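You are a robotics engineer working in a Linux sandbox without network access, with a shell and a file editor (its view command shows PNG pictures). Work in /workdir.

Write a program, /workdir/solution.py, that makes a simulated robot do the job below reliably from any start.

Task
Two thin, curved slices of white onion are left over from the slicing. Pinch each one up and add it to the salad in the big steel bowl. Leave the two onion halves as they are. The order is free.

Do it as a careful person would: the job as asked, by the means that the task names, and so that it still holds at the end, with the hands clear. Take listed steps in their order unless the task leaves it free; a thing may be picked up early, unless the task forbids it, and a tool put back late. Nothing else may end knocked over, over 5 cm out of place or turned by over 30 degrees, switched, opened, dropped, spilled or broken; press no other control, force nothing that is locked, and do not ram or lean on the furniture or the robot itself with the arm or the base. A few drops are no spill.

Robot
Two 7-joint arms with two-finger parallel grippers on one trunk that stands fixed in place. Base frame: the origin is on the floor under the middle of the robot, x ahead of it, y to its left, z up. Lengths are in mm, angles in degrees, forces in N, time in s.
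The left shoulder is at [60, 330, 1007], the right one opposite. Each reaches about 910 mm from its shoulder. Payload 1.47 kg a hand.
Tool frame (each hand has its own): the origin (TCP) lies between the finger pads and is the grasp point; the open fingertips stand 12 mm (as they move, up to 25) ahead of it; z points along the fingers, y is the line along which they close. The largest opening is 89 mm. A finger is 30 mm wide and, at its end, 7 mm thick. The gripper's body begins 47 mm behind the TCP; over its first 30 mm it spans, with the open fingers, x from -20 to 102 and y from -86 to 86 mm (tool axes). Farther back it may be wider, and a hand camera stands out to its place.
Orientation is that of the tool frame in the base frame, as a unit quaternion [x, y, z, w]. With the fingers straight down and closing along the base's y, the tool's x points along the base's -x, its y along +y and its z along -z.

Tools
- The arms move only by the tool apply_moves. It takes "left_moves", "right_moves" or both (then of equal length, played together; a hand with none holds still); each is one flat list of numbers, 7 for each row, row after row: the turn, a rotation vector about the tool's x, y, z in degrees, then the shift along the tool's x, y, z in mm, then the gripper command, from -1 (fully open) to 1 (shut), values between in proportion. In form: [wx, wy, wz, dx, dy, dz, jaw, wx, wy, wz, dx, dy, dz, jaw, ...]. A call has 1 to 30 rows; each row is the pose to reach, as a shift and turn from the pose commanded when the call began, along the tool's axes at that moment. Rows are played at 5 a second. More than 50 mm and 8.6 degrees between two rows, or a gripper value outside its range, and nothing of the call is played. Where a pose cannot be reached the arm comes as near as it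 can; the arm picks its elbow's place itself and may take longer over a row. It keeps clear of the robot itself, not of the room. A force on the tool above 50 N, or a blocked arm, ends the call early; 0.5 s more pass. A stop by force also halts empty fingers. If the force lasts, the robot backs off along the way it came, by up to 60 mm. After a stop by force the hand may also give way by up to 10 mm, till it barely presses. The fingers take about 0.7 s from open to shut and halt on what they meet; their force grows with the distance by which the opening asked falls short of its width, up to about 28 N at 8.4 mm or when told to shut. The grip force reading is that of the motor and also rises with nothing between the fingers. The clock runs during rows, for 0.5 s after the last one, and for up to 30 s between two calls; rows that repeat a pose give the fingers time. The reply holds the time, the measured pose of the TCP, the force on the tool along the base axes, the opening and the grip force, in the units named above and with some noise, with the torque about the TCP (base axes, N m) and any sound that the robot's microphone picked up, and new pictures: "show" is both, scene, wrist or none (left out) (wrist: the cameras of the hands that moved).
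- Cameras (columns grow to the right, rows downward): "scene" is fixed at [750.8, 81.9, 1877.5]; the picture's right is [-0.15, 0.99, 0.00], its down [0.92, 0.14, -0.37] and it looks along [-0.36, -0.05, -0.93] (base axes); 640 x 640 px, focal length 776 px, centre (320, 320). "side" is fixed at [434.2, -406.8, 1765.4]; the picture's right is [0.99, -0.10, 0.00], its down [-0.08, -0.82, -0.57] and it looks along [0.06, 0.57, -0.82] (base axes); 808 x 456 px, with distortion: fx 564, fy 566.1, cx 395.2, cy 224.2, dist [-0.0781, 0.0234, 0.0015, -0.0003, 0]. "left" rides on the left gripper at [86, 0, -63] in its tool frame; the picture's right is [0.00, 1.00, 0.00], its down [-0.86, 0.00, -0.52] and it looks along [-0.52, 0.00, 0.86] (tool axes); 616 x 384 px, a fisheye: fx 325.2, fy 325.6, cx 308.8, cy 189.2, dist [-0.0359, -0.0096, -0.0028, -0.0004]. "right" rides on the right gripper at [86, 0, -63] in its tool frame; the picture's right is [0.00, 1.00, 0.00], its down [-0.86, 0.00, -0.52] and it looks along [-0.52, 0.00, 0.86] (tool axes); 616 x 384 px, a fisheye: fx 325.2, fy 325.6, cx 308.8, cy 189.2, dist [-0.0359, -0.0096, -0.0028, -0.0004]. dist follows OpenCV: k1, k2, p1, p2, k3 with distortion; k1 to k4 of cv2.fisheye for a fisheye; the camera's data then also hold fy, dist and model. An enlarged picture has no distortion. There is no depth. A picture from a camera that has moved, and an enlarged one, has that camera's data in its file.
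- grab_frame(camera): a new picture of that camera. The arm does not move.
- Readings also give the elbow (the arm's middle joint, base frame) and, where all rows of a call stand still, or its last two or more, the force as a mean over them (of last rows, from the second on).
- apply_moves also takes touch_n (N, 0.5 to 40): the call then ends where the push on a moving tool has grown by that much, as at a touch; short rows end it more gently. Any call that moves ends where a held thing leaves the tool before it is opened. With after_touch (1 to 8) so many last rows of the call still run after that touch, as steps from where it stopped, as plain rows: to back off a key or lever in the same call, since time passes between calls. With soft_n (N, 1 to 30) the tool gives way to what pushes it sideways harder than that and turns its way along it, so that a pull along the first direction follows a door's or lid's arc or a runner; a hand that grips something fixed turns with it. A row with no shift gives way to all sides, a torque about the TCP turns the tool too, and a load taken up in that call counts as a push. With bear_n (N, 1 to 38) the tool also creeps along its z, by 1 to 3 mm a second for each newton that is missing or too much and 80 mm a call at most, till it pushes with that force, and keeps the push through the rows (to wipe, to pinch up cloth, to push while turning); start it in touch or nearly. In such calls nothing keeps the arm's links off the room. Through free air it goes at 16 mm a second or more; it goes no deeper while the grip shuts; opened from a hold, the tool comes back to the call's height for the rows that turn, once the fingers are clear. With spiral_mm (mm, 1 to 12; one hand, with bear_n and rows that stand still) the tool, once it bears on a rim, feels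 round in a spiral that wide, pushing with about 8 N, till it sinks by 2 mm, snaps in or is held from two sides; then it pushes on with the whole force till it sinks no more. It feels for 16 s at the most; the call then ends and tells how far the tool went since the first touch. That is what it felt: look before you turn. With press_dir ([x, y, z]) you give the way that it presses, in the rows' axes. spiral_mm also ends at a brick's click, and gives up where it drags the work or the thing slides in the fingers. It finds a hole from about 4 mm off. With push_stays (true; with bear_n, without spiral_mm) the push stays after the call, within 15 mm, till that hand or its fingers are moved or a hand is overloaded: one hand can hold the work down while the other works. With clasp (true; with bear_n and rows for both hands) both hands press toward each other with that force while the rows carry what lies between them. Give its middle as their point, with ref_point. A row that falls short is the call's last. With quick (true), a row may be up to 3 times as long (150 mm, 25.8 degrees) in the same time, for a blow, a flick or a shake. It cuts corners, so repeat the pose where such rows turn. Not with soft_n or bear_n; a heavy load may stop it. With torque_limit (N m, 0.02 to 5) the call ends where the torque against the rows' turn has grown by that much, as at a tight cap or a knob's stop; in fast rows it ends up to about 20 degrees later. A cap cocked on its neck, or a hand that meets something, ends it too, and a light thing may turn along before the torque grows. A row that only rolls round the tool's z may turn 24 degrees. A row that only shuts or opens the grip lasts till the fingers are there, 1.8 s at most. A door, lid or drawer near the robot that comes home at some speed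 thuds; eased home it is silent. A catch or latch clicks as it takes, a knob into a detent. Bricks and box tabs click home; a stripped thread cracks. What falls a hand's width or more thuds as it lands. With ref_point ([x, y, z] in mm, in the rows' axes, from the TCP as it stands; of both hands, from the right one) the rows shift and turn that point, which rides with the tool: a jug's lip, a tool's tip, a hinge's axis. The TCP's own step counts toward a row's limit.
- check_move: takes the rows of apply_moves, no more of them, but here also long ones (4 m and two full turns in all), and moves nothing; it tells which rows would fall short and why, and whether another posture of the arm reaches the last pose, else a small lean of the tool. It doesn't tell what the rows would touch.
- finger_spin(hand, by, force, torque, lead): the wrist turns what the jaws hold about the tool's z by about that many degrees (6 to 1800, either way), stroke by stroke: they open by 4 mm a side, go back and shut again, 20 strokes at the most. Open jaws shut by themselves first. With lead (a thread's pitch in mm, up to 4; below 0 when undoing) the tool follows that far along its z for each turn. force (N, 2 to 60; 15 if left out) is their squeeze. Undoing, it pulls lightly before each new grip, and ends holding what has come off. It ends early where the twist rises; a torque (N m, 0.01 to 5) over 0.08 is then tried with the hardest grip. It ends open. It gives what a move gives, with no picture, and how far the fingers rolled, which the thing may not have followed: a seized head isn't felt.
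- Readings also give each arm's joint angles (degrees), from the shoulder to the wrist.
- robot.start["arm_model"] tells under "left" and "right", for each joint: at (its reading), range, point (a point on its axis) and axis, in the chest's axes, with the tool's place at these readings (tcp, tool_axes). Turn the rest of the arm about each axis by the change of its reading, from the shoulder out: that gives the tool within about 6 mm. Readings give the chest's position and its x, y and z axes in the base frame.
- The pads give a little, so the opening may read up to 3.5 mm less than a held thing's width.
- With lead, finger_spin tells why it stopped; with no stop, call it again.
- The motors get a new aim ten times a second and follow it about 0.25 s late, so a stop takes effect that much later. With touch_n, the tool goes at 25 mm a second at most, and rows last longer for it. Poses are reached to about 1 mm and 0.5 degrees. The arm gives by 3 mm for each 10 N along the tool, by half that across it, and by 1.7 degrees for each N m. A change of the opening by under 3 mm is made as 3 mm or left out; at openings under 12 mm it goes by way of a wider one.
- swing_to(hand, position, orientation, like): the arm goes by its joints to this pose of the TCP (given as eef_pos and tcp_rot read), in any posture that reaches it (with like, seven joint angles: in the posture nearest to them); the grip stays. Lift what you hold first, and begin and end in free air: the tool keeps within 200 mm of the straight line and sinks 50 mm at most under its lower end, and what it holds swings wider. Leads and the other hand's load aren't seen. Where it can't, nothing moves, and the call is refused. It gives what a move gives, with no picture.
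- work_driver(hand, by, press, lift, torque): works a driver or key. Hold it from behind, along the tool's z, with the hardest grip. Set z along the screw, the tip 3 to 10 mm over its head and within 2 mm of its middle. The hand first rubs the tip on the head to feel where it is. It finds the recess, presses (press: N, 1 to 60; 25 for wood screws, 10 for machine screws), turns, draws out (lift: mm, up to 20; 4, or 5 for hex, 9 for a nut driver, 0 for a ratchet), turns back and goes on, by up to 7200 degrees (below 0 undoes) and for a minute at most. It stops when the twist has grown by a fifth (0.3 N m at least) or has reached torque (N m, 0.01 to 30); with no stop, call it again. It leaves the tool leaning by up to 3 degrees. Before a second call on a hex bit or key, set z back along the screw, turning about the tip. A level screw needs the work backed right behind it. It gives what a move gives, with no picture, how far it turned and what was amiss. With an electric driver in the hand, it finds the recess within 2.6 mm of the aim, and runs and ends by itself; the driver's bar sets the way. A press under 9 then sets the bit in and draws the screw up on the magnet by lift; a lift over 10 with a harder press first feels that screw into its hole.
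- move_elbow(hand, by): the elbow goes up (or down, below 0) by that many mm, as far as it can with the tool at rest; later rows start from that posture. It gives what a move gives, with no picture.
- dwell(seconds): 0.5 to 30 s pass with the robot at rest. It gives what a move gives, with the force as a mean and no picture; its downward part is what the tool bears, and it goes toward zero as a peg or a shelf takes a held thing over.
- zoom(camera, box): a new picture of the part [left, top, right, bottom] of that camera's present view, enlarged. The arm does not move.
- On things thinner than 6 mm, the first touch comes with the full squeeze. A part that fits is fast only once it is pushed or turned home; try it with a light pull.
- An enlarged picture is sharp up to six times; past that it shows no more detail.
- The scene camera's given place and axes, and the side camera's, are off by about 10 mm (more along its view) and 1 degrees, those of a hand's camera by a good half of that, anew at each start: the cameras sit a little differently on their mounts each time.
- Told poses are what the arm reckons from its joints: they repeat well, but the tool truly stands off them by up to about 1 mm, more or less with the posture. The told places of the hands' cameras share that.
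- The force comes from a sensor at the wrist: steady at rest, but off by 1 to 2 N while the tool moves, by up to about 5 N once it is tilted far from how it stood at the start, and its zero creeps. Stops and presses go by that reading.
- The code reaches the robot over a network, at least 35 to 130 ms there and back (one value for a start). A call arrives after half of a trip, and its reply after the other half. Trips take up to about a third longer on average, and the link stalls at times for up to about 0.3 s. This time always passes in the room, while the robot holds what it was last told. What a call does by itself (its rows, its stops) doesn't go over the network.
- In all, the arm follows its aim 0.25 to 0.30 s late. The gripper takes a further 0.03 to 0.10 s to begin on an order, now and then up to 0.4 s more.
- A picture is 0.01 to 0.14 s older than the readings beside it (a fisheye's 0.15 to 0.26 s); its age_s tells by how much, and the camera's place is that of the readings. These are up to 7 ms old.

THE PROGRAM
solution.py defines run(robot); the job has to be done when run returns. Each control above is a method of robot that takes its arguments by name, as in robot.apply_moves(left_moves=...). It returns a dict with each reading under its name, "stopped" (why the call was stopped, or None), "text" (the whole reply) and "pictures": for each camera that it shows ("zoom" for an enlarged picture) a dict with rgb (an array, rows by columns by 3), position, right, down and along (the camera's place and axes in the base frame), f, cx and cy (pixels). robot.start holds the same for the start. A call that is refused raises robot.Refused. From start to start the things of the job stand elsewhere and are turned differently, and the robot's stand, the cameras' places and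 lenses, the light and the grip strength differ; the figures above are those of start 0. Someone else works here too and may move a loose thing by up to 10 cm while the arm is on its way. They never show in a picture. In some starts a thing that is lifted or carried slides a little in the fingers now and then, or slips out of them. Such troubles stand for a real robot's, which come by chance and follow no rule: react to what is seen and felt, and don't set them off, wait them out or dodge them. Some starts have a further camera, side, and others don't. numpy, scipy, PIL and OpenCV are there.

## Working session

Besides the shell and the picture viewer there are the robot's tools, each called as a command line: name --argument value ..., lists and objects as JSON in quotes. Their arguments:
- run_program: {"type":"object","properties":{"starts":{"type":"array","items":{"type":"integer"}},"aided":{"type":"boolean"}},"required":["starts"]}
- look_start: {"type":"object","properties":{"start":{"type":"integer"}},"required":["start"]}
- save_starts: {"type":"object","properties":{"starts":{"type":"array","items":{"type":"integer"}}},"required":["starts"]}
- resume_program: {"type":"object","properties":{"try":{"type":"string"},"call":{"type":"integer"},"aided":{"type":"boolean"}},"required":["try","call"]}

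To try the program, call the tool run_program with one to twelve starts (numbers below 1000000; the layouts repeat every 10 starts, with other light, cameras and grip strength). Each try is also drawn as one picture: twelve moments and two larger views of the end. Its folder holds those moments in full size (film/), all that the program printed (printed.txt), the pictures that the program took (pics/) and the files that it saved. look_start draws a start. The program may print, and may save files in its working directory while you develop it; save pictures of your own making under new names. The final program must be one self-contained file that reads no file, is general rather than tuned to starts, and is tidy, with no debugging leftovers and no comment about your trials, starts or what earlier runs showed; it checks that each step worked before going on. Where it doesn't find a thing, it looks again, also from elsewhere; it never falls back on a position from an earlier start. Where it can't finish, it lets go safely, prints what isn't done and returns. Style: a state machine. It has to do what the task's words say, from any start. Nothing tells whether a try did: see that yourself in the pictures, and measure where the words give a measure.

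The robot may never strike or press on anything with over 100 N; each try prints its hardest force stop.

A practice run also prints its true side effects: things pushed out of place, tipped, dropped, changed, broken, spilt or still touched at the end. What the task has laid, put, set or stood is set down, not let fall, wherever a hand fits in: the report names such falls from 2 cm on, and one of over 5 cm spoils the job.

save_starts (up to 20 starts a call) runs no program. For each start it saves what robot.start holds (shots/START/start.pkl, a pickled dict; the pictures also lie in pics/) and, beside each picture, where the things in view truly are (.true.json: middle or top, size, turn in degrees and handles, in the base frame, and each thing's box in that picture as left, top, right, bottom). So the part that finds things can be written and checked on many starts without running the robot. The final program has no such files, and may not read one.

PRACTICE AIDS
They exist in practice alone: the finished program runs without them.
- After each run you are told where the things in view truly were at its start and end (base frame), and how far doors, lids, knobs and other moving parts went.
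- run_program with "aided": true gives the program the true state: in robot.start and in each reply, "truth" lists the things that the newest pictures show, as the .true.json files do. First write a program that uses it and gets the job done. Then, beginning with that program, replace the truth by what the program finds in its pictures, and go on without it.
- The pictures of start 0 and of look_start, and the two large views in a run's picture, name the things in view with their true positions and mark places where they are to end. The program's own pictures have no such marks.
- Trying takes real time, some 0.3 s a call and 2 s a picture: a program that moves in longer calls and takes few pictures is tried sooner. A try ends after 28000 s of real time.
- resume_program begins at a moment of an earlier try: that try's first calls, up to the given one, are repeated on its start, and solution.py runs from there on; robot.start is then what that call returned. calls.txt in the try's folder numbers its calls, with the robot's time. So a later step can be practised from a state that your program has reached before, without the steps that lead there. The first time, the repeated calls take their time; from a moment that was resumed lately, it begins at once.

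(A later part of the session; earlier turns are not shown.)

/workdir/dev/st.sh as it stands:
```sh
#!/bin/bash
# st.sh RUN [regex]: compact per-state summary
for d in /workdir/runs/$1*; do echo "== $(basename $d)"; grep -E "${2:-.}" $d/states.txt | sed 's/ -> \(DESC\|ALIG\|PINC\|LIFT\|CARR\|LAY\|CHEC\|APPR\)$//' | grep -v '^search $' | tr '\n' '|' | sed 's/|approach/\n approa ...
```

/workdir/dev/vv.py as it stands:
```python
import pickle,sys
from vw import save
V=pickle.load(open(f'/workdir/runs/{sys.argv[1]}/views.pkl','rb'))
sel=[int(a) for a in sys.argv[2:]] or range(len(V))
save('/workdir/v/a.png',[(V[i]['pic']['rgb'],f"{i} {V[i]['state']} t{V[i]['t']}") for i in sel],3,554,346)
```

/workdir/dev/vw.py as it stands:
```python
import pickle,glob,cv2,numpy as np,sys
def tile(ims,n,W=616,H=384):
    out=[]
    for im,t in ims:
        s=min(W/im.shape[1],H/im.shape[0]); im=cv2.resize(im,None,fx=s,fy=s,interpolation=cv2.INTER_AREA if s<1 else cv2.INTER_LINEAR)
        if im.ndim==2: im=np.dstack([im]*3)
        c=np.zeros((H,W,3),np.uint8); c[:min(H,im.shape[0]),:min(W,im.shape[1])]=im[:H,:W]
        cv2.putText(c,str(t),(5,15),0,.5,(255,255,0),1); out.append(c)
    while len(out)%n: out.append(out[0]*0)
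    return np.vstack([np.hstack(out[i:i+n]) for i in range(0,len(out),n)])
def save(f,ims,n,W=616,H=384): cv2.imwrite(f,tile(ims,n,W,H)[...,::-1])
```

run_program --starts '[1066,20417,303038,77776,912349,5002,480011,654324]'

```text
start 1066: the program ran to its end; ended at 214 s after 167 calls; force stops 0; side effects: none; picture: runs/033_start1066/film.png
truly, at the start (base frame, mm): slice of onion middle [721.0, -236.0, 883.0], turned 171.0 degrees; big steel salad bowl middle [523.0, 53.0, 929.0], turned 87.0 degrees; slice of onion middle [749.0, -72.0, 883.0], turned -106.0 degrees; strip of chilli middle [493.0, 81.0, 922.0], turned 87.0 degrees; slice of tomato middle [465.0, 67.0, 911.0], turned 87.0 degrees; slice of tomato middle [495.0, 67.0, 916.0], turned 87.0 degrees; pinch of chopped herbs middle [462.0, 88.0, 903.0], turned 87.0 degrees; pinch of chopped herbs middle [457.0, 49.0, 903.0], turned 87.0 degrees; slice of tomato middle [467.0, 19.0, 912.0], turned 87.0 degrees; strip of chilli middle [503.0, 34.0, 917.0], turned 98.0 degrees; strip of chilli middle [500.0, 26.0, 917.0], turned 87.0 degrees; pinch of chopped herbs middle [485.0, 114.0, 903.0], turned 87.0 degrees; strip of chilli middle [515.0, 88.0, 913.0], turned 94.0 degrees; strip of chilli middle [492.0, 9.0, 917.0], turned 79.0 degrees; crumb of minced pork middle [516.0, 135.0, 914.0], turned 90.0 degrees; strip of chilli middle [483.0, -8.0, 916.0], turned 95.0 degrees
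truly, at the end (base frame, mm): slice of onion middle [503.0, 45.0, 924.0], turned 157.0 degrees; big steel salad bowl middle [523.0, 53.0, 929.0], turned 87.0 degrees; slice of onion middle [536.0, 22.0, 925.0], turned -114.0 degrees
truly, parts that move: top drawer slides from 0 (shut) to 475 (open) mm: 0 at the start, 0 to 0 on the way, 0 at the end
Done: both slices are in the salad

start 20417: the program ran to its end; ended at 189 s after 169 calls; force stops 0; side effects: none; picture: runs/033_start20417/film.png
truly, at the start (base frame, mm): slice of onion middle [658.0, -163.0, 883.0], turned 61.0 degrees; big steel salad bowl middle [459.0, 115.0, 929.0], turned -86.0 degrees; slice of onion middle [693.0, -30.0, 883.0], turned 46.0 degrees; slice of tomato middle [412.0, 33.0, 926.0], turned -86.0 degrees; slice of tomato middle [384.0, 114.0, 921.0], turned -76.0 degrees; strip of chilli middle [387.0, 63.0, 918.0], turned -74.0 degrees; slice of tomato middle [416.0, 60.0, 914.0], turned -88.0 degrees; crumb of minced pork middle [476.0, 34.0, 914.0], turned -83.0 degrees; slice of tomato middle [392.0, 115.0, 916.0], turned -86.0 degrees; strip of chilli middle [473.0, 37.0, 909.0], turned -69.0 degrees; pinch of chopped herbs middle [431.0, 50.0, 903.0], turned -86.0 degrees; slice of tomato middle [437.0, 73.0, 917.0], turned -87.0 degrees; pinch of chopped herbs middle [383.0, 100.0, 917.0], turned -84.0 degrees; slice of tomato middle [427.0, 140.0, 919.0], turned -85.0 degrees; pinch of chopped herbs middle [389.0, 146.0, 915.0], turned -87.0 degrees; slice of tomato middle [414.0, 111.0, 910.0], turned -86.0 degrees
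truly, at the end (base frame, mm): slice of onion middle [418.0, 121.0, 927.0], turned 89.0 degrees; big steel salad bowl middle [459.0, 115.0, 929.0], turned -86.0 degrees; slice of onion middle [451.0, 130.0, 921.0], turned 65.0 degrees; slice of tomato middle [444.0, 178.0, 919.0], turned -84.0 degrees; slice of tomato middle [451.0, 187.0, 915.0], turned -84.0 degrees; pinch of chopped herbs middle [409.0, 168.0, 910.0], turned -85.0 degrees; strip of chilli middle [442.0, 163.0, 916.0], turned -70.0 degrees; pinch of chopped herbs middle [447.0, 181.0, 903.0], turned -86.0 degrees; pinch of chopped herbs middle [389.0, 146.0, 915.0], turned -87.0 degrees; strip of chilli middle [485.0, 185.0, 917.0], turned -81.0 degrees; slice of tomato middle [422.0, 150.0, 911.0], turned -85.0 degrees; slice of tomato middle [427.0, 140.0, 919.0], turned -85.0 degrees; strip of chilli middle [476.0, 171.0, 919.0], turned -77.0 degrees; slice of tomato middle [451.0, 159.0, 910.0], turned -86.0 degrees; slice of tomato middle [384.0, 114.0, 921.0], turned -76.0 degrees; strip of chilli middle [491.0, 181.0, 916.0], turned -78.0 degrees
truly, parts that move: top drawer slides from 0 (shut) to 475 (open) mm: 0 at the start, 0 to 0 on the way, 0 at the end
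Done: both slices are in the salad

start 303038: the program ran to its end; ended at 161 s after 145 calls; force stops 0; side effects: none; picture: runs/033_start303038/film.png
truly, at the start (base frame, mm): slice of onion middle [690.0, -150.0, 883.0], turned -90.0 degrees; big steel salad bowl middle [471.0, 2.0, 929.0], turned -171.0 degrees; slice of onion middle [702.0, -27.0, 883.0], turned 71.0 degrees; slice of tomato middle [385.0, 42.0, 926.0], turned -171.0 degrees; strip of chilli middle [413.0, 69.0, 918.0], turned -159.0 degrees; slice of tomato middle [412.0, 40.0, 914.0], turned -173.0 degrees; slice of tomato middle [427.0, 20.0, 917.0], turned -172.0 degrees; slice of tomato middle [463.0, 77.0, 921.0], turned -161.0 degrees; crumb of minced pork middle [395.0, -11.0, 911.0], turned -167.0 degrees; crumb of minced pork middle [392.0, -23.0, 914.0], turned -168.0 degrees; pinch of chopped herbs middle [403.0, 24.0, 903.0], turned -171.0 degrees; pinch of chopped herbs middle [419.0, 50.0, 903.0], turned -171.0 degrees; strip of chilli middle [394.0, -19.0, 909.0], turned -154.0 degrees; slice of tomato middle [466.0, 68.0, 916.0], turned -170.0 degrees; pinch of chopped herbs middle [449.0, 76.0, 917.0], turned -169.0 degrees; crumb of minced pork middle [413.0, -30.0, 911.0], turned -171.0 degrees
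truly, at the end (base frame, mm): slice of onion middle [448.0, 9.0, 919.0], turned -67.0 degrees; big steel salad bowl middle [471.0, 2.0, 929.0], turned -171.0 degrees; slice of onion middle [475.0, 9.0, 924.0], turned 84.0 degrees
truly, parts that move: top drawer slides from 0 (shut) to 475 (open) mm: 0 at the start, 0 to 0 on the way, 0 at the end
Done: both slices are in the salad

start 77776: the program ran to its end; ended at 340 s after 166 calls; force stops 0; side effects: none; picture: runs/033_start77776/film.png
truly, at the start (base frame, mm): slice of onion middle [721.0, -236.0, 883.0], turned 171.0 degrees; big steel salad bowl middle [523.0, 53.0, 929.0], turned 87.0 degrees; slice of onion middle [749.0, -72.0, 883.0], turned -106.0 degrees; strip of chilli middle [493.0, 81.0, 922.0], turned 87.0 degrees; slice of tomato middle [465.0, 67.0, 911.0], turned 87.0 degrees; slice of tomato middle [495.0, 67.0, 916.0], turned 87.0 degrees; slice of tomato middle [467.0, 19.0, 912.0], turned 87.0 degrees; pinch of chopped herbs middle [457.0, 49.0, 903.0], turned 87.0 degrees; pinch of chopped herbs middle [462.0, 88.0, 903.0], turned 87.0 degrees; strip of chilli middle [503.0, 34.0, 917.0], turned 98.0 degrees; strip of chilli middle [500.0, 26.0, 917.0], turned 87.0 degrees; strip of chilli middle [492.0, 9.0, 917.0], turned 79.0 degrees; strip of chilli middle [483.0, -8.0, 916.0], turned 95.0 degrees; pinch of chopped herbs middle [462.0, 14.0, 903.0], turned 87.0 degrees; strip of chilli middle [499.0, 0.0, 919.0], turned 96.0 degrees; strip of chilli middle [488.0, -14.0, 918.0], turned 91.0 degrees
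truly, at the end (base frame, mm): slice of onion middle [710.0, -245.0, 883.0], turned 172.0 degrees; big steel salad bowl middle [523.0, 53.0, 929.0], turned 87.0 degrees; slice of onion middle [736.0, -81.0, 883.0], turned -106.0 degrees
truly, parts that move: top drawer slides from 0 (shut) to 475 (open) mm: 0 at the start, 0 to 0 on the way, 0 at the end
DESCEND: something is in the way
DESCEND: something is in the way
DESCEND: something is in the way
DESCEND: something is in the way
DESCEND: something is in the way
DESCEND: something is in the way
DESCEND: something is in the way
DESCEND: something is in the way
Not done: 2 of 2 slices not in the salad

start 912349: the program ran to its end; ended at 161 s after 131 calls; force stops 0; side effects: none; picture: runs/033_start912349/film.png
truly, at the start (base frame, mm): slice of onion middle [667.0, -146.0, 883.0], turned 58.0 degrees; big steel salad bowl middle [490.0, 120.0, 929.0], turned -90.0 degrees; slice of onion middle [714.0, -58.0, 883.0], turned -93.0 degrees; slice of tomato middle [437.0, 42.0, 926.0], turned -90.0 degrees; strip of chilli middle [415.0, 74.0, 918.0], turned -78.0 degrees; slice of tomato middle [443.0, 68.0, 914.0], turned -92.0 degrees; crumb of minced pork middle [491.0, 42.0, 911.0], turned -86.0 degrees; crumb of minced pork middle [482.0, 46.0, 910.0], turned -90.0 degrees; crumb of minced pork middle [502.0, 38.0, 914.0], turned -87.0 degrees; strip of chilli middle [499.0, 41.0, 909.0], turned -73.0 degrees; pinch of chopped herbs middle [458.0, 57.0, 903.0], turned -90.0 degrees; slice of tomato middle [415.0, 124.0, 921.0], turned -80.0 degrees; slice of tomato middle [465.0, 79.0, 917.0], turned -91.0 degrees; pinch of chopped herbs middle [434.0, 76.0, 903.0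], turned -90.0 degrees; pinch of chopped herbs middle [496.0, 54.0, 903.0], turned -90.0 degrees; crumb of minced pork middle [419.0, 97.0, 910.0], turned -89.0 degrees
truly, at the end (base frame, mm): slice of onion middle [473.0, 127.0, 923.0], turned 86.0 degrees; big steel salad bowl middle [490.0, 120.0, 929.0], turned -90.0 degrees; slice of onion middle [523.0, 109.0, 925.0], turned -64.0 degrees; slice of tomato middle [480.0, 184.0, 919.0], turned -88.0 degrees; pinch of chopped herbs middle [444.0, 176.0, 910.0], turned -89.0 degrees; slice of tomato middle [487.0, 192.0, 915.0], turned -88.0 degrees; pinch of chopped herbs middle [423.0, 156.0, 915.0], turned -91.0 degrees; strip of chilli middle [477.0, 169.0, 916.0], turned -73.0 degrees; slice of tomato middle [415.0, 124.0, 921.0], turned -80.0 degrees; slice of tomato middle [456.0, 157.0, 911.0], turned -89.0 degrees; slice of tomato middle [459.0, 147.0, 919.0], turned -89.0 degrees
truly, parts that move: top drawer slides from 0 (shut) to 475 (open) mm: 0 at the start, 0 to 0 on the way, 0 at the end
Done: both slices are in the salad

start 5002: the program ran to its end; ended at 150 s after 133 calls; force stops 0; side effects: none; picture: runs/033_start5002/film.png
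truly, at the start (base frame, mm): slice of onion middle [649.0, -218.0, 883.0], turned -64.0 degrees; big steel salad bowl middle [402.0, 73.0, 929.0], turned 180.0 degrees; slice of onion middle [644.0, -92.0, 883.0], turned 39.0 degrees; slice of tomato middle [324.0, 126.0, 926.0], turned -180.0 degrees; slice of tomato middle [407.0, 148.0, 921.0], turned -170.0 degrees; slice of tomato middle [361.0, 99.0, 917.0], turned 179.0 degrees; strip of chilli middle [356.0, 149.0, 918.0], turned -168.0 degrees; slice of tomato middle [350.0, 120.0, 914.0], turned 178.0 degrees; slice of tomato middle [408.0, 139.0, 916.0], turned -180.0 degrees; slice of tomato middle [430.0, 103.0, 919.0], turned -179.0 degrees; strip of chilli middle [376.0, 42.0, 922.0], turned 180.0 degrees; slice of tomato middle [418.0, 72.0, 918.0], turned -179.0 degrees; slice of tomato middle [401.0, 118.0, 910.0], turned -180.0 degrees; strip of chilli middle [368.0, 63.0, 913.0], turned -173.0 degrees; pinch of chopped herbs middle [393.0, 150.0, 918.0], turned -178.0 degrees; slice of tomato middle [400.0, 72.0, 911.0], turned 180.0 degrees
truly, at the end (base frame, mm): slice of onion middle [383.0, 75.0, 924.0], turned -26.0 degrees; big steel salad bowl middle [402.0, 73.0, 929.0], turned 180.0 degrees; slice of onion middle [397.0, 76.0, 921.0], turned 56.0 degrees; strip of chilli middle [356.0, 148.0, 917.0], turned -168.0 degrees; slice of tomato middle [324.0, 126.0, 926.0], turned -180.0 degrees; slice of tomato middle [406.0, 148.0, 921.0], turned -170.0 degrees; pinch of chopped herbs middle [393.0, 149.0, 917.0], turned -178.0 degrees; slice of tomato middle [407.0, 139.0, 916.0], turned -180.0 degrees; slice of tomato middle [350.0, 120.0, 914.0], turned 178.0 degrees; pinch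 of chopped herbs middle [358.0, 129.0, 903.0], turned 180.0 degrees
Done: both slices are in the salad

start 480011: the program ran to its end; ended at 148 s after 132 calls; force stops 0; side effects: none; picture: runs/033_start480011/film.png
truly, at the start (base frame, mm): slice of onion middle [690.0, -100.0, 883.0], turned -90.0 degrees; big steel salad bowl middle [467.0, 176.0, 929.0], turned 8.0 degrees; slice of onion middle [690.0, -20.0, 883.0], turned -90.0 degrees; strip of chilli middle [395.0, 197.0, 917.0], turned 13.0 degrees; strip of chilli middle [410.0, 189.0, 919.0], turned 17.0 degrees; strip of chilli middle [399.0, 203.0, 916.0], turned 16.0 degrees; slice of tomato middle [405.0, 157.0, 919.0], turned 10.0 degrees; strip of chilli middle [418.0, 198.0, 917.0], turned 1.0 degrees; slice of tomato middle [396.0, 163.0, 915.0], turned 10.0 degrees; strip of chilli middle [420.0, 156.0, 916.0], turned 24.0 degrees; slice of tomato middle [405.0, 195.0, 911.0], turned 5.0 degrees; strip of chilli middle [436.0, 193.0, 917.0], turned 9.0 degrees; strip of chilli middle [430.0, 166.0, 914.0], turned 6.0 degrees; slice of tomato middle [422.0, 224.0, 912.0], turned 8.0 degrees; strip of chilli middle [445.0, 192.0, 917.0], turned 19.0 degrees; slice of tomato middle [430.0, 191.0, 912.0], turned 8.0 degrees
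truly, at the end (base frame, mm): slice of onion middle [518.0, 160.0, 923.0], turned -51.0 degrees; big steel salad bowl middle [467.0, 176.0, 929.0], turned 8.0 degrees; slice of onion middle [476.0, 177.0, 921.0], turned -66.0 degrees; slice of tomato middle [422.0, 224.0, 912.0], turned 8.0 degrees; strip of chilli middle [399.0, 203.0, 916.0], turned 16.0 degrees; strip of chilli middle [395.0, 197.0, 917.0], turned 13.0 degrees; pinch of chopped herbs middle [417.0, 228.0, 903.0], turned 8.0 degrees; strip of chilli middle [418.0, 198.0, 917.0], turned 1.0 degrees; strip of chilli middle [410.0, 189.0, 919.0], turned 17.0 degrees; slice of tomato middle [405.0, 195.0, 911.0], turned 5.0 degrees; pinch of chopped herbs middle [450.0, 240.0, 903.0], turned 8.0 degrees; slice of tomato middle [469.0, 235.0, 911.0], turned 8.0 degrees; pinch of chopped herbs middle [401.0, 199.0, 903.0], turned 8.0 degrees; strip of chilli middle [436.0, 193.0, 917.0], turned 9.0 degrees; slice of tomato middle [430.0, 191.0, 912.0], turned 8.0 degrees; pinch of chopped herbs middle [439.0, 210.0, 903.0], turned 8.0 degrees
truly, parts that move: top drawer slides from 0 (shut) to 475 (open) mm: 0 at the start, 0 to 0 on the way, 0 at the end
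Done: both slices are in the salad

start 654324: the program ran to its end; ended at 159 s after 135 calls; force stops 0; side effects: none; picture: runs/033_start654324/film.png
truly, at the start (base frame, mm): slice of onion middle [619.0, -209.0, 883.0], turned -110.0 degrees; big steel salad bowl middle [440.0, 70.0, 929.0], turned -90.0 degrees; slice of onion middle [623.0, -74.0, 883.0], turned 112.0 degrees; slice of tomato middle [365.0, 74.0, 921.0], turned -80.0 degrees; slice of tomato middle [409.0, 97.0, 919.0], turned -89.0 degrees; slice of tomato middle [374.0, 75.0, 916.0], turned -90.0 degrees; slice of tomato middle [430.0, 134.0, 919.0], turned -88.0 degrees; strip of chilli middle [427.0, 119.0, 916.0], turned -74.0 degrees; slice of tomato middle [441.0, 86.0, 918.0], turned -89.0 degrees; slice of tomato middle [406.0, 107.0, 911.0], turned -89.0 degrees; strip of chilli middle [436.0, 108.0, 914.0], turned -92.0 degrees; slice of tomato middle [437.0, 142.0, 915.0], turned -88.0 degrees; slice of tomato middle [395.0, 69.0, 910.0], turned -90.0 degrees; strip of chilli middle [461.0, 124.0, 919.0], turned -81.0 degrees; pinch of chopped herbs middle [373.0, 106.0, 915.0], turned -91.0 degrees; strip of chilli middle [459.0, 90.0, 917.0], turned -79.0 degrees
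truly, at the end (base frame, mm): slice of onion middle [475.0, 42.0, 922.0], turned -68.0 degrees; big steel salad bowl middle [440.0, 70.0, 929.0], turned -90.0 degrees; slice of onion middle [435.0, 65.0, 920.0], turned 133.0 degrees; slice of tomato middle [430.0, 134.0, 918.0], turned -88.0 degrees; slice of tomato middle [437.0, 142.0, 915.0], turned -88.0 degrees
Done: both slices are in the salad
```

```bash
cd /workdir; for d in runs/033*; do echo $(basename $d) $(grep -E '^(pinch|lift|lay|check|draw|recover)' $d/states.txt | sed 's/bowl.*tips [0-9]*//; s/ -> .*//; s/touch False//' | tr '\n' '|'); done; python3 - <<'E'
import glob,re,numpy as np
for f in sorted(glob.glob('/workdir/runs/03[123]_*/log.txt')):
    J=np.array([eval(m) for m in re.findall(r' j (\[[^\]]*\])',open(f).read())])
    print(f.split('/')[-2], J[:,[0,2,4,6]].min(0), J[:,[0,2,4,6]].max(0), open(f.replace('log','calls')).read().count('swing'), end=' || ')
E
```

```text
033_start1066 draw |recover |pinch 12.2:11.8/0.8 11.5:11.8/1.7 h1.0 max 2.0|lift g1.8|lay g1.7 |check 1|pinch 11.1:11.1/0.5 10.4:10.7/1.5 h1.1 max 2.0|lift g1.5|lay g1.6 |check 2|
033_start20417 pinch 11.3:11.0/0.7 10.7:11.0/0.5 10.6:11.0/1.8 h1.1 max 2.1|lift g1.6|lay g1.2 |check 1|pinch 12.2:12.2/0.3 11.5:12.2/0.4 11.4:11.8/1.4 h0.9 max 1.8|lift g1.4|lay g1.8 |check 2|
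033_start303038 pinch 10.5:10.9/1.3 h0.9 max 1.5|lift g1.2|lay g1.0 |check 1|pinch 12.6:12.4/0.2 11.7:12.1/1.3 h0.9 max 1.7|lift g1.5|lay g1.2 |check 2|
033_start480011 pinch 11.2:11.2/1.1 h1.0 max 1.3|lift g0.8|lay g0.8 |check 1|pinch 11.2:11.2/1.0 h0.9 max 1.5|lift g0.8|lay g0.6 |check 2|
033_start5002 pinch 11.3:11.2/0.8 h0.8 max 1.0|lift g0.6|lay g0.7 |check 1|pinch 12.0:12.0/0.8 h1.1 max 1.0|lift g0.9|lay g1.0 |check 2|
033_start654324 pinch 11.3:11.2/1.0 h0.8 max 1.3|lift g1.0|lay g1.1 |check 1|pinch 11.3:11.2/0.8 h1.3 max 1.3|lift g0.9|lay g0.6 |check 2|
033_start77776 recover |recover |recover |recover |recover |recover |recover |recover |
033_start912349 pinch 11.7:12.0/1.1 h0.6 max 1.2|lift g0.8|lay g0.6 |check 1|pinch 10.9:11.2/0.8 h0.8 max 1.1|lift g0.9|lay g1.4 |check 2|
031_start1 [  20  -34  -27 -151] [71 10 45 76] 0 || 031_start16 [  25  -60  -34 -154] [ 82 -20  54  42] 0 || 031_start3 [  18 -168  -19 -161] [140 -18  62  95] 1 || 031_start4 [  12  -57  -34 -157] [ 91   0  28 108] 0 || 031_start5 [  18 -169  -19 -159] [134 -18  64  50] 1 || 031_start7 [  17 -114  -33 -157] [151 -14  48  77] 1 || 031_start9 [  15 -117  -25 -160] [152 -17  73  75] 1 || 032_start10 [  32  -40  -23 -151] [ 70  -6  28 -14] 0 || 032_start12 [  16 -113  -34 -160] [149 -18  45  13] 1 || 032_start13 [  21  -64  -36 -154] [103   4  56  66] 0 || 032_start15 [  34 -113  -62 -158] [175 -17  46 108] 2 || 032_start17 [  19  -96  -38 -157] [153   4  32 117] 1 || 032_start18 [  13  -48  -37 -149] [ 94   3  34 126] 0 || 033_start1066 [  12  -63  -36 -155] [ 91 -16  55  41] 0 || 033_start20417 [  17  -49  -32 -152] [ 84 -17  36  -2] 0 || 033_start303038 [  18  -33  -24 -149] [66 -2 24 -9] 0 || 033_start480011 [  33  -36  -28 -150] [ 68 -10  26 -39] 0 || 033_start5002 [  27  -65  -29 -153] [108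 -21  38   5] 0 || 033_start654324 [  12  -66  -36 -155] [101 -16  36 -34] 0 || 033_start77776 [  10 -114  -34 -159] [150   1  71 108] 2 || 033_start912349 [  18  -50  -32 -151] [ 81 -17  36 -23] 0 || 
```

```bash
cd /workdir; dev/st.sh 033_start77776 'survey|approach|descend' | sed 's/[()]//g; s/  */ /g' | cut -c1-330 | head -5; grep -A4 '^DESCEND' runs/033_start77776/log.txt | head -12 | cut -c1-150; cd dev; python3 vv.py 033_start77776 0 1 2 3 4 5
```

```text
== 033_start77776
survey table 866.5 bowl [517. 58.] halves [[ 810., -123.], [ 840., -219.]] seen [[ 724.2, -226.7], 51, [736., -66.], 135]
 approach right [ 727.3 -228.5] h51 tw313 pitch 0 roll 0.0 w30 |descend -5.3 1.2 2 table 866.5 -> None|survey table 864.9 bowl [519. 58.] halves [[ 813., -123.], [ 840., -219.]] seen [[736.7, -66.4], 136, [ 725.9, -227.9], 50]
 approach right [748.2 -58.3] h136 tw113 pitch -0 roll -22.0 w4 [-40.3 -40.3]|descend table 864.9 -> None|survey table 864.4 bowl [522. 56.] halves [[ 810., -126.], [ 837., -222.]] seen [[733.6, -69.7], 136, [ 723.2, -231.4], 52]
 approach right [738.6 -65.6] h136 tw113 pitch -0 roll -22.0 w4 [-40.3 -40.3]|descend table 864.4 -> None|survey table 864.3 bowl [520. 56.] halves [[ 807., -129.], [ 837., -225.]] seen [[ 721.8, -234.9], 52, [731.1, -73. ], 136]
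DESCEND
  t17.4 r n2 [718.7, -229.5, 1029.5] F[0.1, 0.3, -0.4] ask30.00 w29.7 g0.2 j [24, 46, -36, 45, 26, 91, -141]  
  t22.9 r n7 [726.3, -230.6, 910.2] F[-0.2, 0.2, -0.7] ask30.00 w29.7 g0.0 j [28, 50, -36, 59, 28, 77, -144]  
  t24.6 r n4 [724.6, -226.5, 904.9] F[0.0, 0.8, 0.1] ask30.00 w29.7 g0.1 j [28, 50, -36, 59, 27, 77, -146] stopped in row 4 (right hand): 
RECOVER
--
DESCEND
  t48.6 r n2 [734.7, -78.9, 1024.9] F[0.0, 0.1, -0.9] ask4.00 w3.3 g0.1 j [48, 49, -60, 61, 57, 74, 41]  
  t54.7 r n8 [780.2, -33.9, 910.1] F[0.0, 0.0, -0.3] ask4.00 w3.3 g0.1 j [39, 65, -52, 45, 61, 67, 46]  
  t55.9 r n3 [780.3, -33.8, 904.9] F[-0.4, 0.2, 0.5] ask4.00 w2.7 g0.1 j [39, 65, -51, 46, 61, 66, 46] stopped in row 3 (right hand): 
RECOVER
--
```

View /workdir/v/a.png

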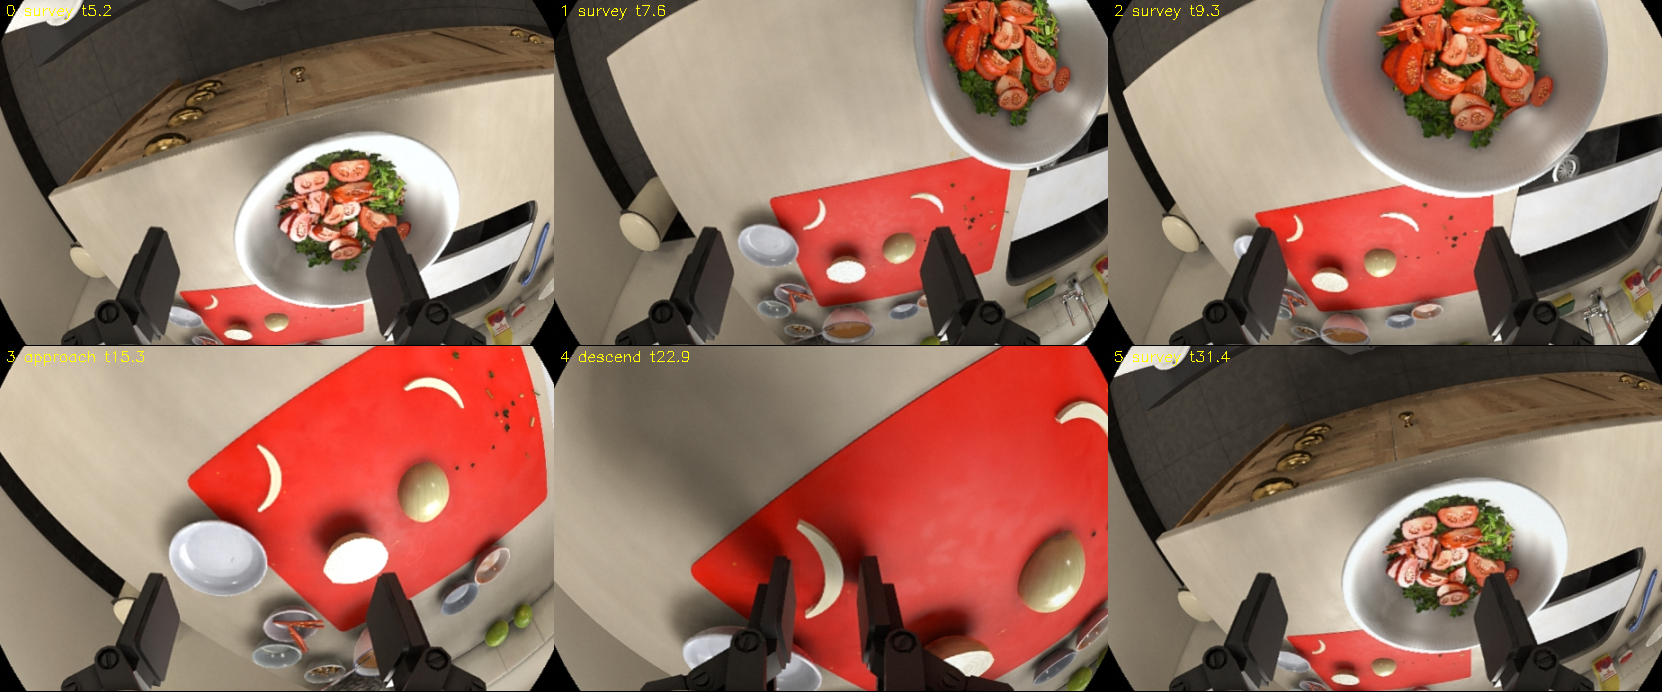

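```bash
cd /workdir; wc -l dev/vis.py dev/mot.py; cat dev/vis.py
```

```text
  296 dev/vis.py
  648 dev/mot.py
  944 total
from collections import namedtuple
from enum import Enum, auto
from functools import cache, cached_property
from itertools import product

import cv2
import numpy as np
from scipy.ndimage import binary_fill_holes, maximum_filter
from scipy.spatial.transform import Rotation

# Lengths are in mm, angles in degrees, forces in N.
SLICE_COUNT = 2
SLICE_HEIGHT, SLICE_AREA = 4.0, 400.0
ARC_RADIUS, ARC_HALF_ANGLE = 42.0, 47.0     # a slice's middle line
BOWL_RADIUS, BOWL_HEIGHT = 139.0, 98.0
SALAD_RADIUS, SALAD_HEIGHT = 85.0, 42.0
HALF_RADIUS, HALF_HEIGHT = 30.0, 30.0       # an onion half
FULL_OPENING = 89.0
WORK_AREA = (600.0, 0.0), 420.0             # middle and half side of the square searched

Slice = namedtuple('Slice', 'middle heading')   # heading: the way that it bulges


# ---------------------------------------------------------------- geometry

def unit(angle):
    a = np.radians(angle)
    return np.stack([np.cos(a), np.sin(a)], -1)


def bearing(vector):
    return np.degrees(np.arctan2(vector[1], vector[0]))


def wrapped(angle):
    return (angle + 180) % 360 - 180


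def distance(a, b):
    return np.linalg.norm(np.subtract(a, b), axis=-1)


def at_height(xy, z):
    xy = np.asarray(xy, float)
    return np.concatenate([xy, np.full(xy.shape[:-1] + (1,), float(z))], -1)


def lattice(*axes):
    return np.stack(np.meshgrid(*axes, indexing='ij'), -1)


def square(middle, half, cell):
    span = np.arange(-half, half + cell, cell)
    return lattice(span, span) + middle


def disc(diameter):
    return cv2.getStructuringElement(cv2.MORPH_ELLIPSE, (int(diameter) | 1,) * 2)


def climb(score, start, reach, rounds):
    """Maximise score, which rates many trial rows at once, on ever finer grids."""
    best, reach = np.array(start, float), np.array(reach, float)
    steps = lattice(*[np.linspace(-1, 1, 9)] * len(best)).reshape(-1, len(best))
    for _ in range(rounds):
        trials = best + steps * reach
        best, reach = trials[np.argmax(score(trials))], reach / 3
    return best


def tip_length(opening):
    """How far the fingertips stand ahead of the TCP."""
    return float(np.interp(opening, [12, 30, 40, 60, 89], [24.6, 24.1, 23.5, 20.3, 11.7]))


# ---------------------------------------------------------------- seeing

class View:
    """A picture that is read at points of the base frame."""

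    def __init__(self, picture, offset=(0, 0, 0)):
        self.picture = picture
        self.rgb = np.asarray(picture['rgb'], np.float32)
        self.axes = np.array([picture['right'], picture['down'], picture['along']])
        self.origin = picture['position'] + np.dot(offset, self.axes)

    def pixels(self, points):
        p = self.picture
        x, y, z = np.moveaxis((points - self.origin) @ self.axes.T, -1, 0)
        r = np.maximum(np.hypot(x, y), 1e-9)
        angle = np.arctan2(r, z)
        if p.get('model') == 'fisheye':
            radius = angle * np.polyval([*p['dist'][::-1], 1], angle ** 2)
        else:
            k1, k2 = p.get('dist', (0, 0))[:2]
            radius = np.tan(angle) * np.polyval([k2, k1, 1], np.tan(angle) ** 2)
        scale = np.where(angle < 1, radius / r, np.nan)
        return p['cx'] + p['f'] * x * scale, p['cy'] + p.get('fy', p['f']) * y * scale

    def sample(self, image, points):
        """The image's values at a 2-D array of points; NaN outside of the picture."""
        u, v = (np.nan_to_num(c, nan=-9).astype(np.float32) for c in self.pixels(points))
        return cv2.remap(image, u, v, cv2.INTER_LINEAR, borderValue=(np.nan,) * 3)

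    @cached_property
    def smooth(self):
        return cv2.GaussianBlur(self.rgb, None, .7)

    @cached_property
    def brightness(self):
        """Log of green, in which onion outshines mat and counter; NaN at the black fingers."""
        peak = self.smooth.max(-1)
        black = (peak < .42 * np.percentile(peak, 75)).astype(np.uint8)
        black = cv2.dilate(cv2.morphologyEx(black, cv2.MORPH_OPEN, disc(5)), disc(5))
        return np.where(black, np.nan, np.log(self.smooth[..., 1] + 60)).astype(np.float32)

    @cached_property
    def red(self):
        r, g, b = np.moveaxis(self.smooth, -1, 0)
        return np.float32((r > 1.65 * np.maximum(g, b)) & (r > 70))

    @cached_property
    def green(self):
        r, g, b = np.moveaxis(self.smooth, -1, 0)
        return np.float32((g > 1.03 * r) & (g > 1.5 * b + 8))


def finger_outline(opening):
    """Points on the fingers' edges that the hand camera sees, and the outward directions there."""
    half, tip = opening / 2, tip_length(opening)
    edge = [((15, half + 7, tip - d), (0, 1, 0)) for d in np.linspace(2, 18, 8)]
    edge += [((15, half + d, tip), (0, 0, 1)) for d in np.linspace(2.5, 6, 8)]
    edge += [((d, half, tip - 1), (0, -.7, .7)) for d in np.linspace(-13, 13, 8)]
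    edge += [((-15, half, tip - d), (-.7, -.7, 0)) for d in np.linspace(3, 18, 8)]
    edge = np.concatenate([edge, np.multiply(edge, (1, -1, 1))])
    return edge[:, 0], edge[:, 1]


def camera_offset(pictures, position, rotation, opening):
    """The shift of the hand camera, in its own axes, that puts the fingers where its pictures show them."""
    view = View(pictures[-1])
    light = np.log(np.max([View(p).rgb[..., 0] for p in pictures], 0) + 30)
    points, normals = finger_outline(opening)
    points, normals = position + rotation.apply(points), rotation.apply(normals)

    def contrast(offsets, image, gap):
        moved = points - (offsets @ view.axes)[:, None]
        step = view.sample(image, moved + gap * normals) - view.sample(image, moved - gap * normals)
        return np.nan_to_num(step).mean(1)

    coarse, fine = (cv2.GaussianBlur(light, None, blur) for blur in (3, 1))
    offset = climb(lambda o: contrast(o, coarse, 2), (0, 0, 0), (10, 10, 10), 2)
    return climb(lambda o: contrast(o, fine, .7), offset, (2, 2, 2), 3)


def half_width(along):
    """Half of a slice's width; along runs from -1 at one tip to 1 at the other."""
    return np.maximum(4.15 - 2.7 * along ** 2, 1.2)


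def arc_points(arcs, along, outward, z):
    """Points on or beside slices, each given as its arc's centre and its heading."""
    arcs = np.atleast_2d(arcs)[:, None]
    ray = unit(arcs[..., 2] + along * ARC_HALF_ANGLE)
    return at_height(arcs[..., :2] + ray * (ARC_RADIUS + outward)[:, None], z)


def slice_kernel(heading, cell):
    xy = square((0, 0), 42, cell)
    x, y = xy @ unit(heading) + ARC_RADIUS, xy @ unit(heading + 90)
    along = bearing((x, y)) / ARC_HALF_ANGLE
    off = np.maximum(abs(np.hypot(x, y) - ARC_RADIUS) - half_width(along), (abs(along) - 1) * 34)
    inside, around = off < 0, (off > 1.5) & (off < 6)
    return (inside / inside.sum() - around / around.sum()).astype(np.float32)


def crescents(view, middle, half, z, least, cell=1.5):
    """Thin bright crescents in a square of the plane z, as (match, arc), the best first."""
    xy = square(middle, half, cell)
    top = view.sample(view.brightness, at_height(xy, z))
    near = disc(15 / cell)
    ground = cv2.morphologyEx(np.nan_to_num(top, nan=9), cv2.MORPH_OPEN, near)
    ridge = np.nan_to_num(top - ground).clip(0)
    ridge /= np.maximum(cv2.dilate(ridge, near), .08)
    headings = np.arange(0, 360, 12)
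    match = np.array([cv2.filter2D(ridge, -1, slice_kernel(h, cell), borderType=cv2.BORDER_CONSTANT)
                      for h in headings])
    best, heading = match.max(0), headings[match.argmax(0)]
    peaks = (best == maximum_filter(best, int(18 / cell))) & (best > least)
    arcs = np.c_[xy[peaks] - ARC_RADIUS * unit(heading[peaks]), heading[peaks]]
    return sorted(zip(best[peaks], arcs), key=lambda found: -found[0])


def fit_arc(view, arc, z):
    """Move a slice's outline to where the picture steps from bright to dark."""
    along, side = np.tile(np.linspace(-.9, .9, 19), 2), np.repeat([-1, 1], 19)
    ends = np.outer([-1, 1], np.linspace(.8, .98, 4)).ravel()
    inner = np.r_[along, ends], np.r_[side * (half_width(along) - 1), 0 * ends]
    outer = np.r_[along, ends + .25 * np.sign(ends)], np.r_[side * (half_width(along) + 1.3), 0 * ends]

    def contrast(arcs):
        step = (view.sample(view.brightness, arc_points(arcs, *inner, z))
                - view.sample(view.brightness, arc_points(arcs, *outer, z)))
        return np.nan_to_num(step / np.sqrt(abs(step) + .03)).mean(1)

    return climb(contrast, arc, (6, 6, 16), 3)


def find_slices(view, middle, half, table, least):
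    """The slices lying in a square of the table, the clearest first."""
    z = table + SLICE_HEIGHT
    arcs = [fit_arc(view, arc, z) for _, arc in crescents(view, middle, half, z, least)[:6]]
    return [Slice(arc[:2] + ARC_RADIUS * unit(arc[2]), arc[2]) for arc in arcs]


def share_within(mask, cell, inner, outer):
    """For each cell of a top view, the share of the ring around it that a mask covers."""
    radius = distance(square((0, 0), cell * np.ceil(outer / cell), cell), (0, 0))
    ring = ((radius >= inner) & (radius < outer)).astype(np.float32)
    return cv2.filter2D(np.nan_to_num(mask), -1, ring / ring.sum(), borderType=cv2.BORDER_CONSTANT)


def find_salad(view, table, cell=5.0):
    """The middle of the round patch of red and green food with bare steel around it, or None."""
    xy = square(*WORK_AREA, cell)
    plane = at_height(xy, table + SALAD_HEIGHT)
    red, green = (np.nan_to_num(view.sample(mask, plane)) for mask in (view.red, view.green))
    food = cv2.morphologyEx(np.maximum(red, green), cv2.MORPH_CLOSE, disc(35 / cell))
    match = share_within(food, cell, 0, SALAD_RADIUS) - share_within(food, cell, SALAD_RADIUS + 20, BOWL_RADIUS)
    for colour in (red, green):
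        match *= share_within(colour, cell, 0, SALAD_RADIUS) > .03
    return xy.reshape(-1, 2)[match.argmax()] if match.max() > .6 else None


def find_bowl(view, table):
    """The middle of the bowl's rim around the salad, or None."""
    salad = find_salad(view, table)
    if salad is None:
        return None
    trials = square(salad, 26, 2).reshape(-1, 2)
    rays = unit(np.arange(0, 360, 3))
    inner, outer = (view.sample(view.brightness, at_height(trials[:, None] + rays * radius, table + BOWL_HEIGHT))
                    for radius in (BOWL_RADIUS - 2.5, BOWL_RADIUS + 2.5))
    return trials[np.nan_to_num(inner - outer).clip(-.05, .25).mean(1).argmax()]


def find_halves(view, table, cell=3.0):
    """The middles of the onion halves, which show as round gaps in the red mat."""
    xy = square(*WORK_AREA, cell)
    plane = at_height(xy, table + HALF_HEIGHT / 2)
    red = view.sample(view.red, plane)
    other = 1 - red + 0 * view.sample(view.brightness, plane)
    inside, around = share_within(other, cell, 0, HALF_RADIUS - 6), share_within(red, cell, HALF_RADIUS, HALF_RADIUS + 12)
    match = (inside + around) * (inside > .85) * (around > .5)
    return list(xy[(match == maximum_filter(match, int(2 * HALF_RADIUS / cell))) & (match > 0)])


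def table_height(*views):
    """The height at which two views agree best on the red mat, or None."""
    xy = square(*WORK_AREA, 2)
    mats = []
    for view in views:
        labels = cv2.connectedComponents(cv2.morphologyEx(view.red.astype(np.uint8), cv2.MORPH_OPEN, disc(5)))[1]
        mat = labels == np.argmax(np.bincount(labels.ravel(), view.red.ravel() * (labels.ravel() > 0)))
        mats.append(cv2.GaussianBlur(mat.astype(np.float32), None, 1) + 0 * view.brightness)

    def overlap(heights):
        pairs = ([view.sample(mat, at_height(xy, z)) for view, mat in zip(views, mats)] for z, in heights)
        return [np.nansum(np.minimum(a, b)) / (np.nansum(np.maximum(a, b)) + 1) for a, b in pairs]

    height = climb(overlap, [views[0].origin[2] - 330], [160], 5)
    return height[0] if overlap([height])[0] > .8 else None


def salad_heights(views, xy, table):
    """The height of the salad at a grid of points, from two views."""
    heights = np.arange(table + 12, table + 85, 1.5, dtype=np.float32)
    images = [np.log(view.smooth + 30) for view in views]
    images = [image - cv2.GaussianBlur(image, None, 12) for image in images]
    misfits = []
    for z in heights:
        a, b = (view.sample(image, at_height(xy, z)) for view, image in zip(views, images))
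        misfits.append(cv2.GaussianBlur(np.nan_to_num(abs(a - b).sum(-1), nan=1), None, 2.5))
    return cv2.medianBlur(heights[np.argmin(misfits, 0)], 5)


def count_in_salad(view, bowl, table):
    """How many slices lie in the bowl, by the area of its long, thin, white patches."""
    xy = square(bowl, BOWL_RADIUS, 1)
    white = view.sample(view.smooth, at_height(xy, table + SALAD_HEIGHT)).min(-1)
    ground = cv2.morphologyEx(np.nan_to_num(white, nan=255), cv2.MORPH_OPEN, disc(21))
    level = np.nanpercentile(white[distance(xy, bowl) < SALAD_RADIUS - 15], 75)
    onion = (white - np.maximum(ground, level) > 50 + .3 * level) & (distance(xy, bowl) < SALAD_RADIUS)
    count, labels = cv2.connectedComponents(onion.astype(np.uint8))
    patches = [xy[labels == k].astype(np.float32) for k in range(1, count)]
    return sum(int(len(patch) / SLICE_AREA + .6) for patch in patches if cv2.minEnclosingCircle(patch)[1] > 18)
```

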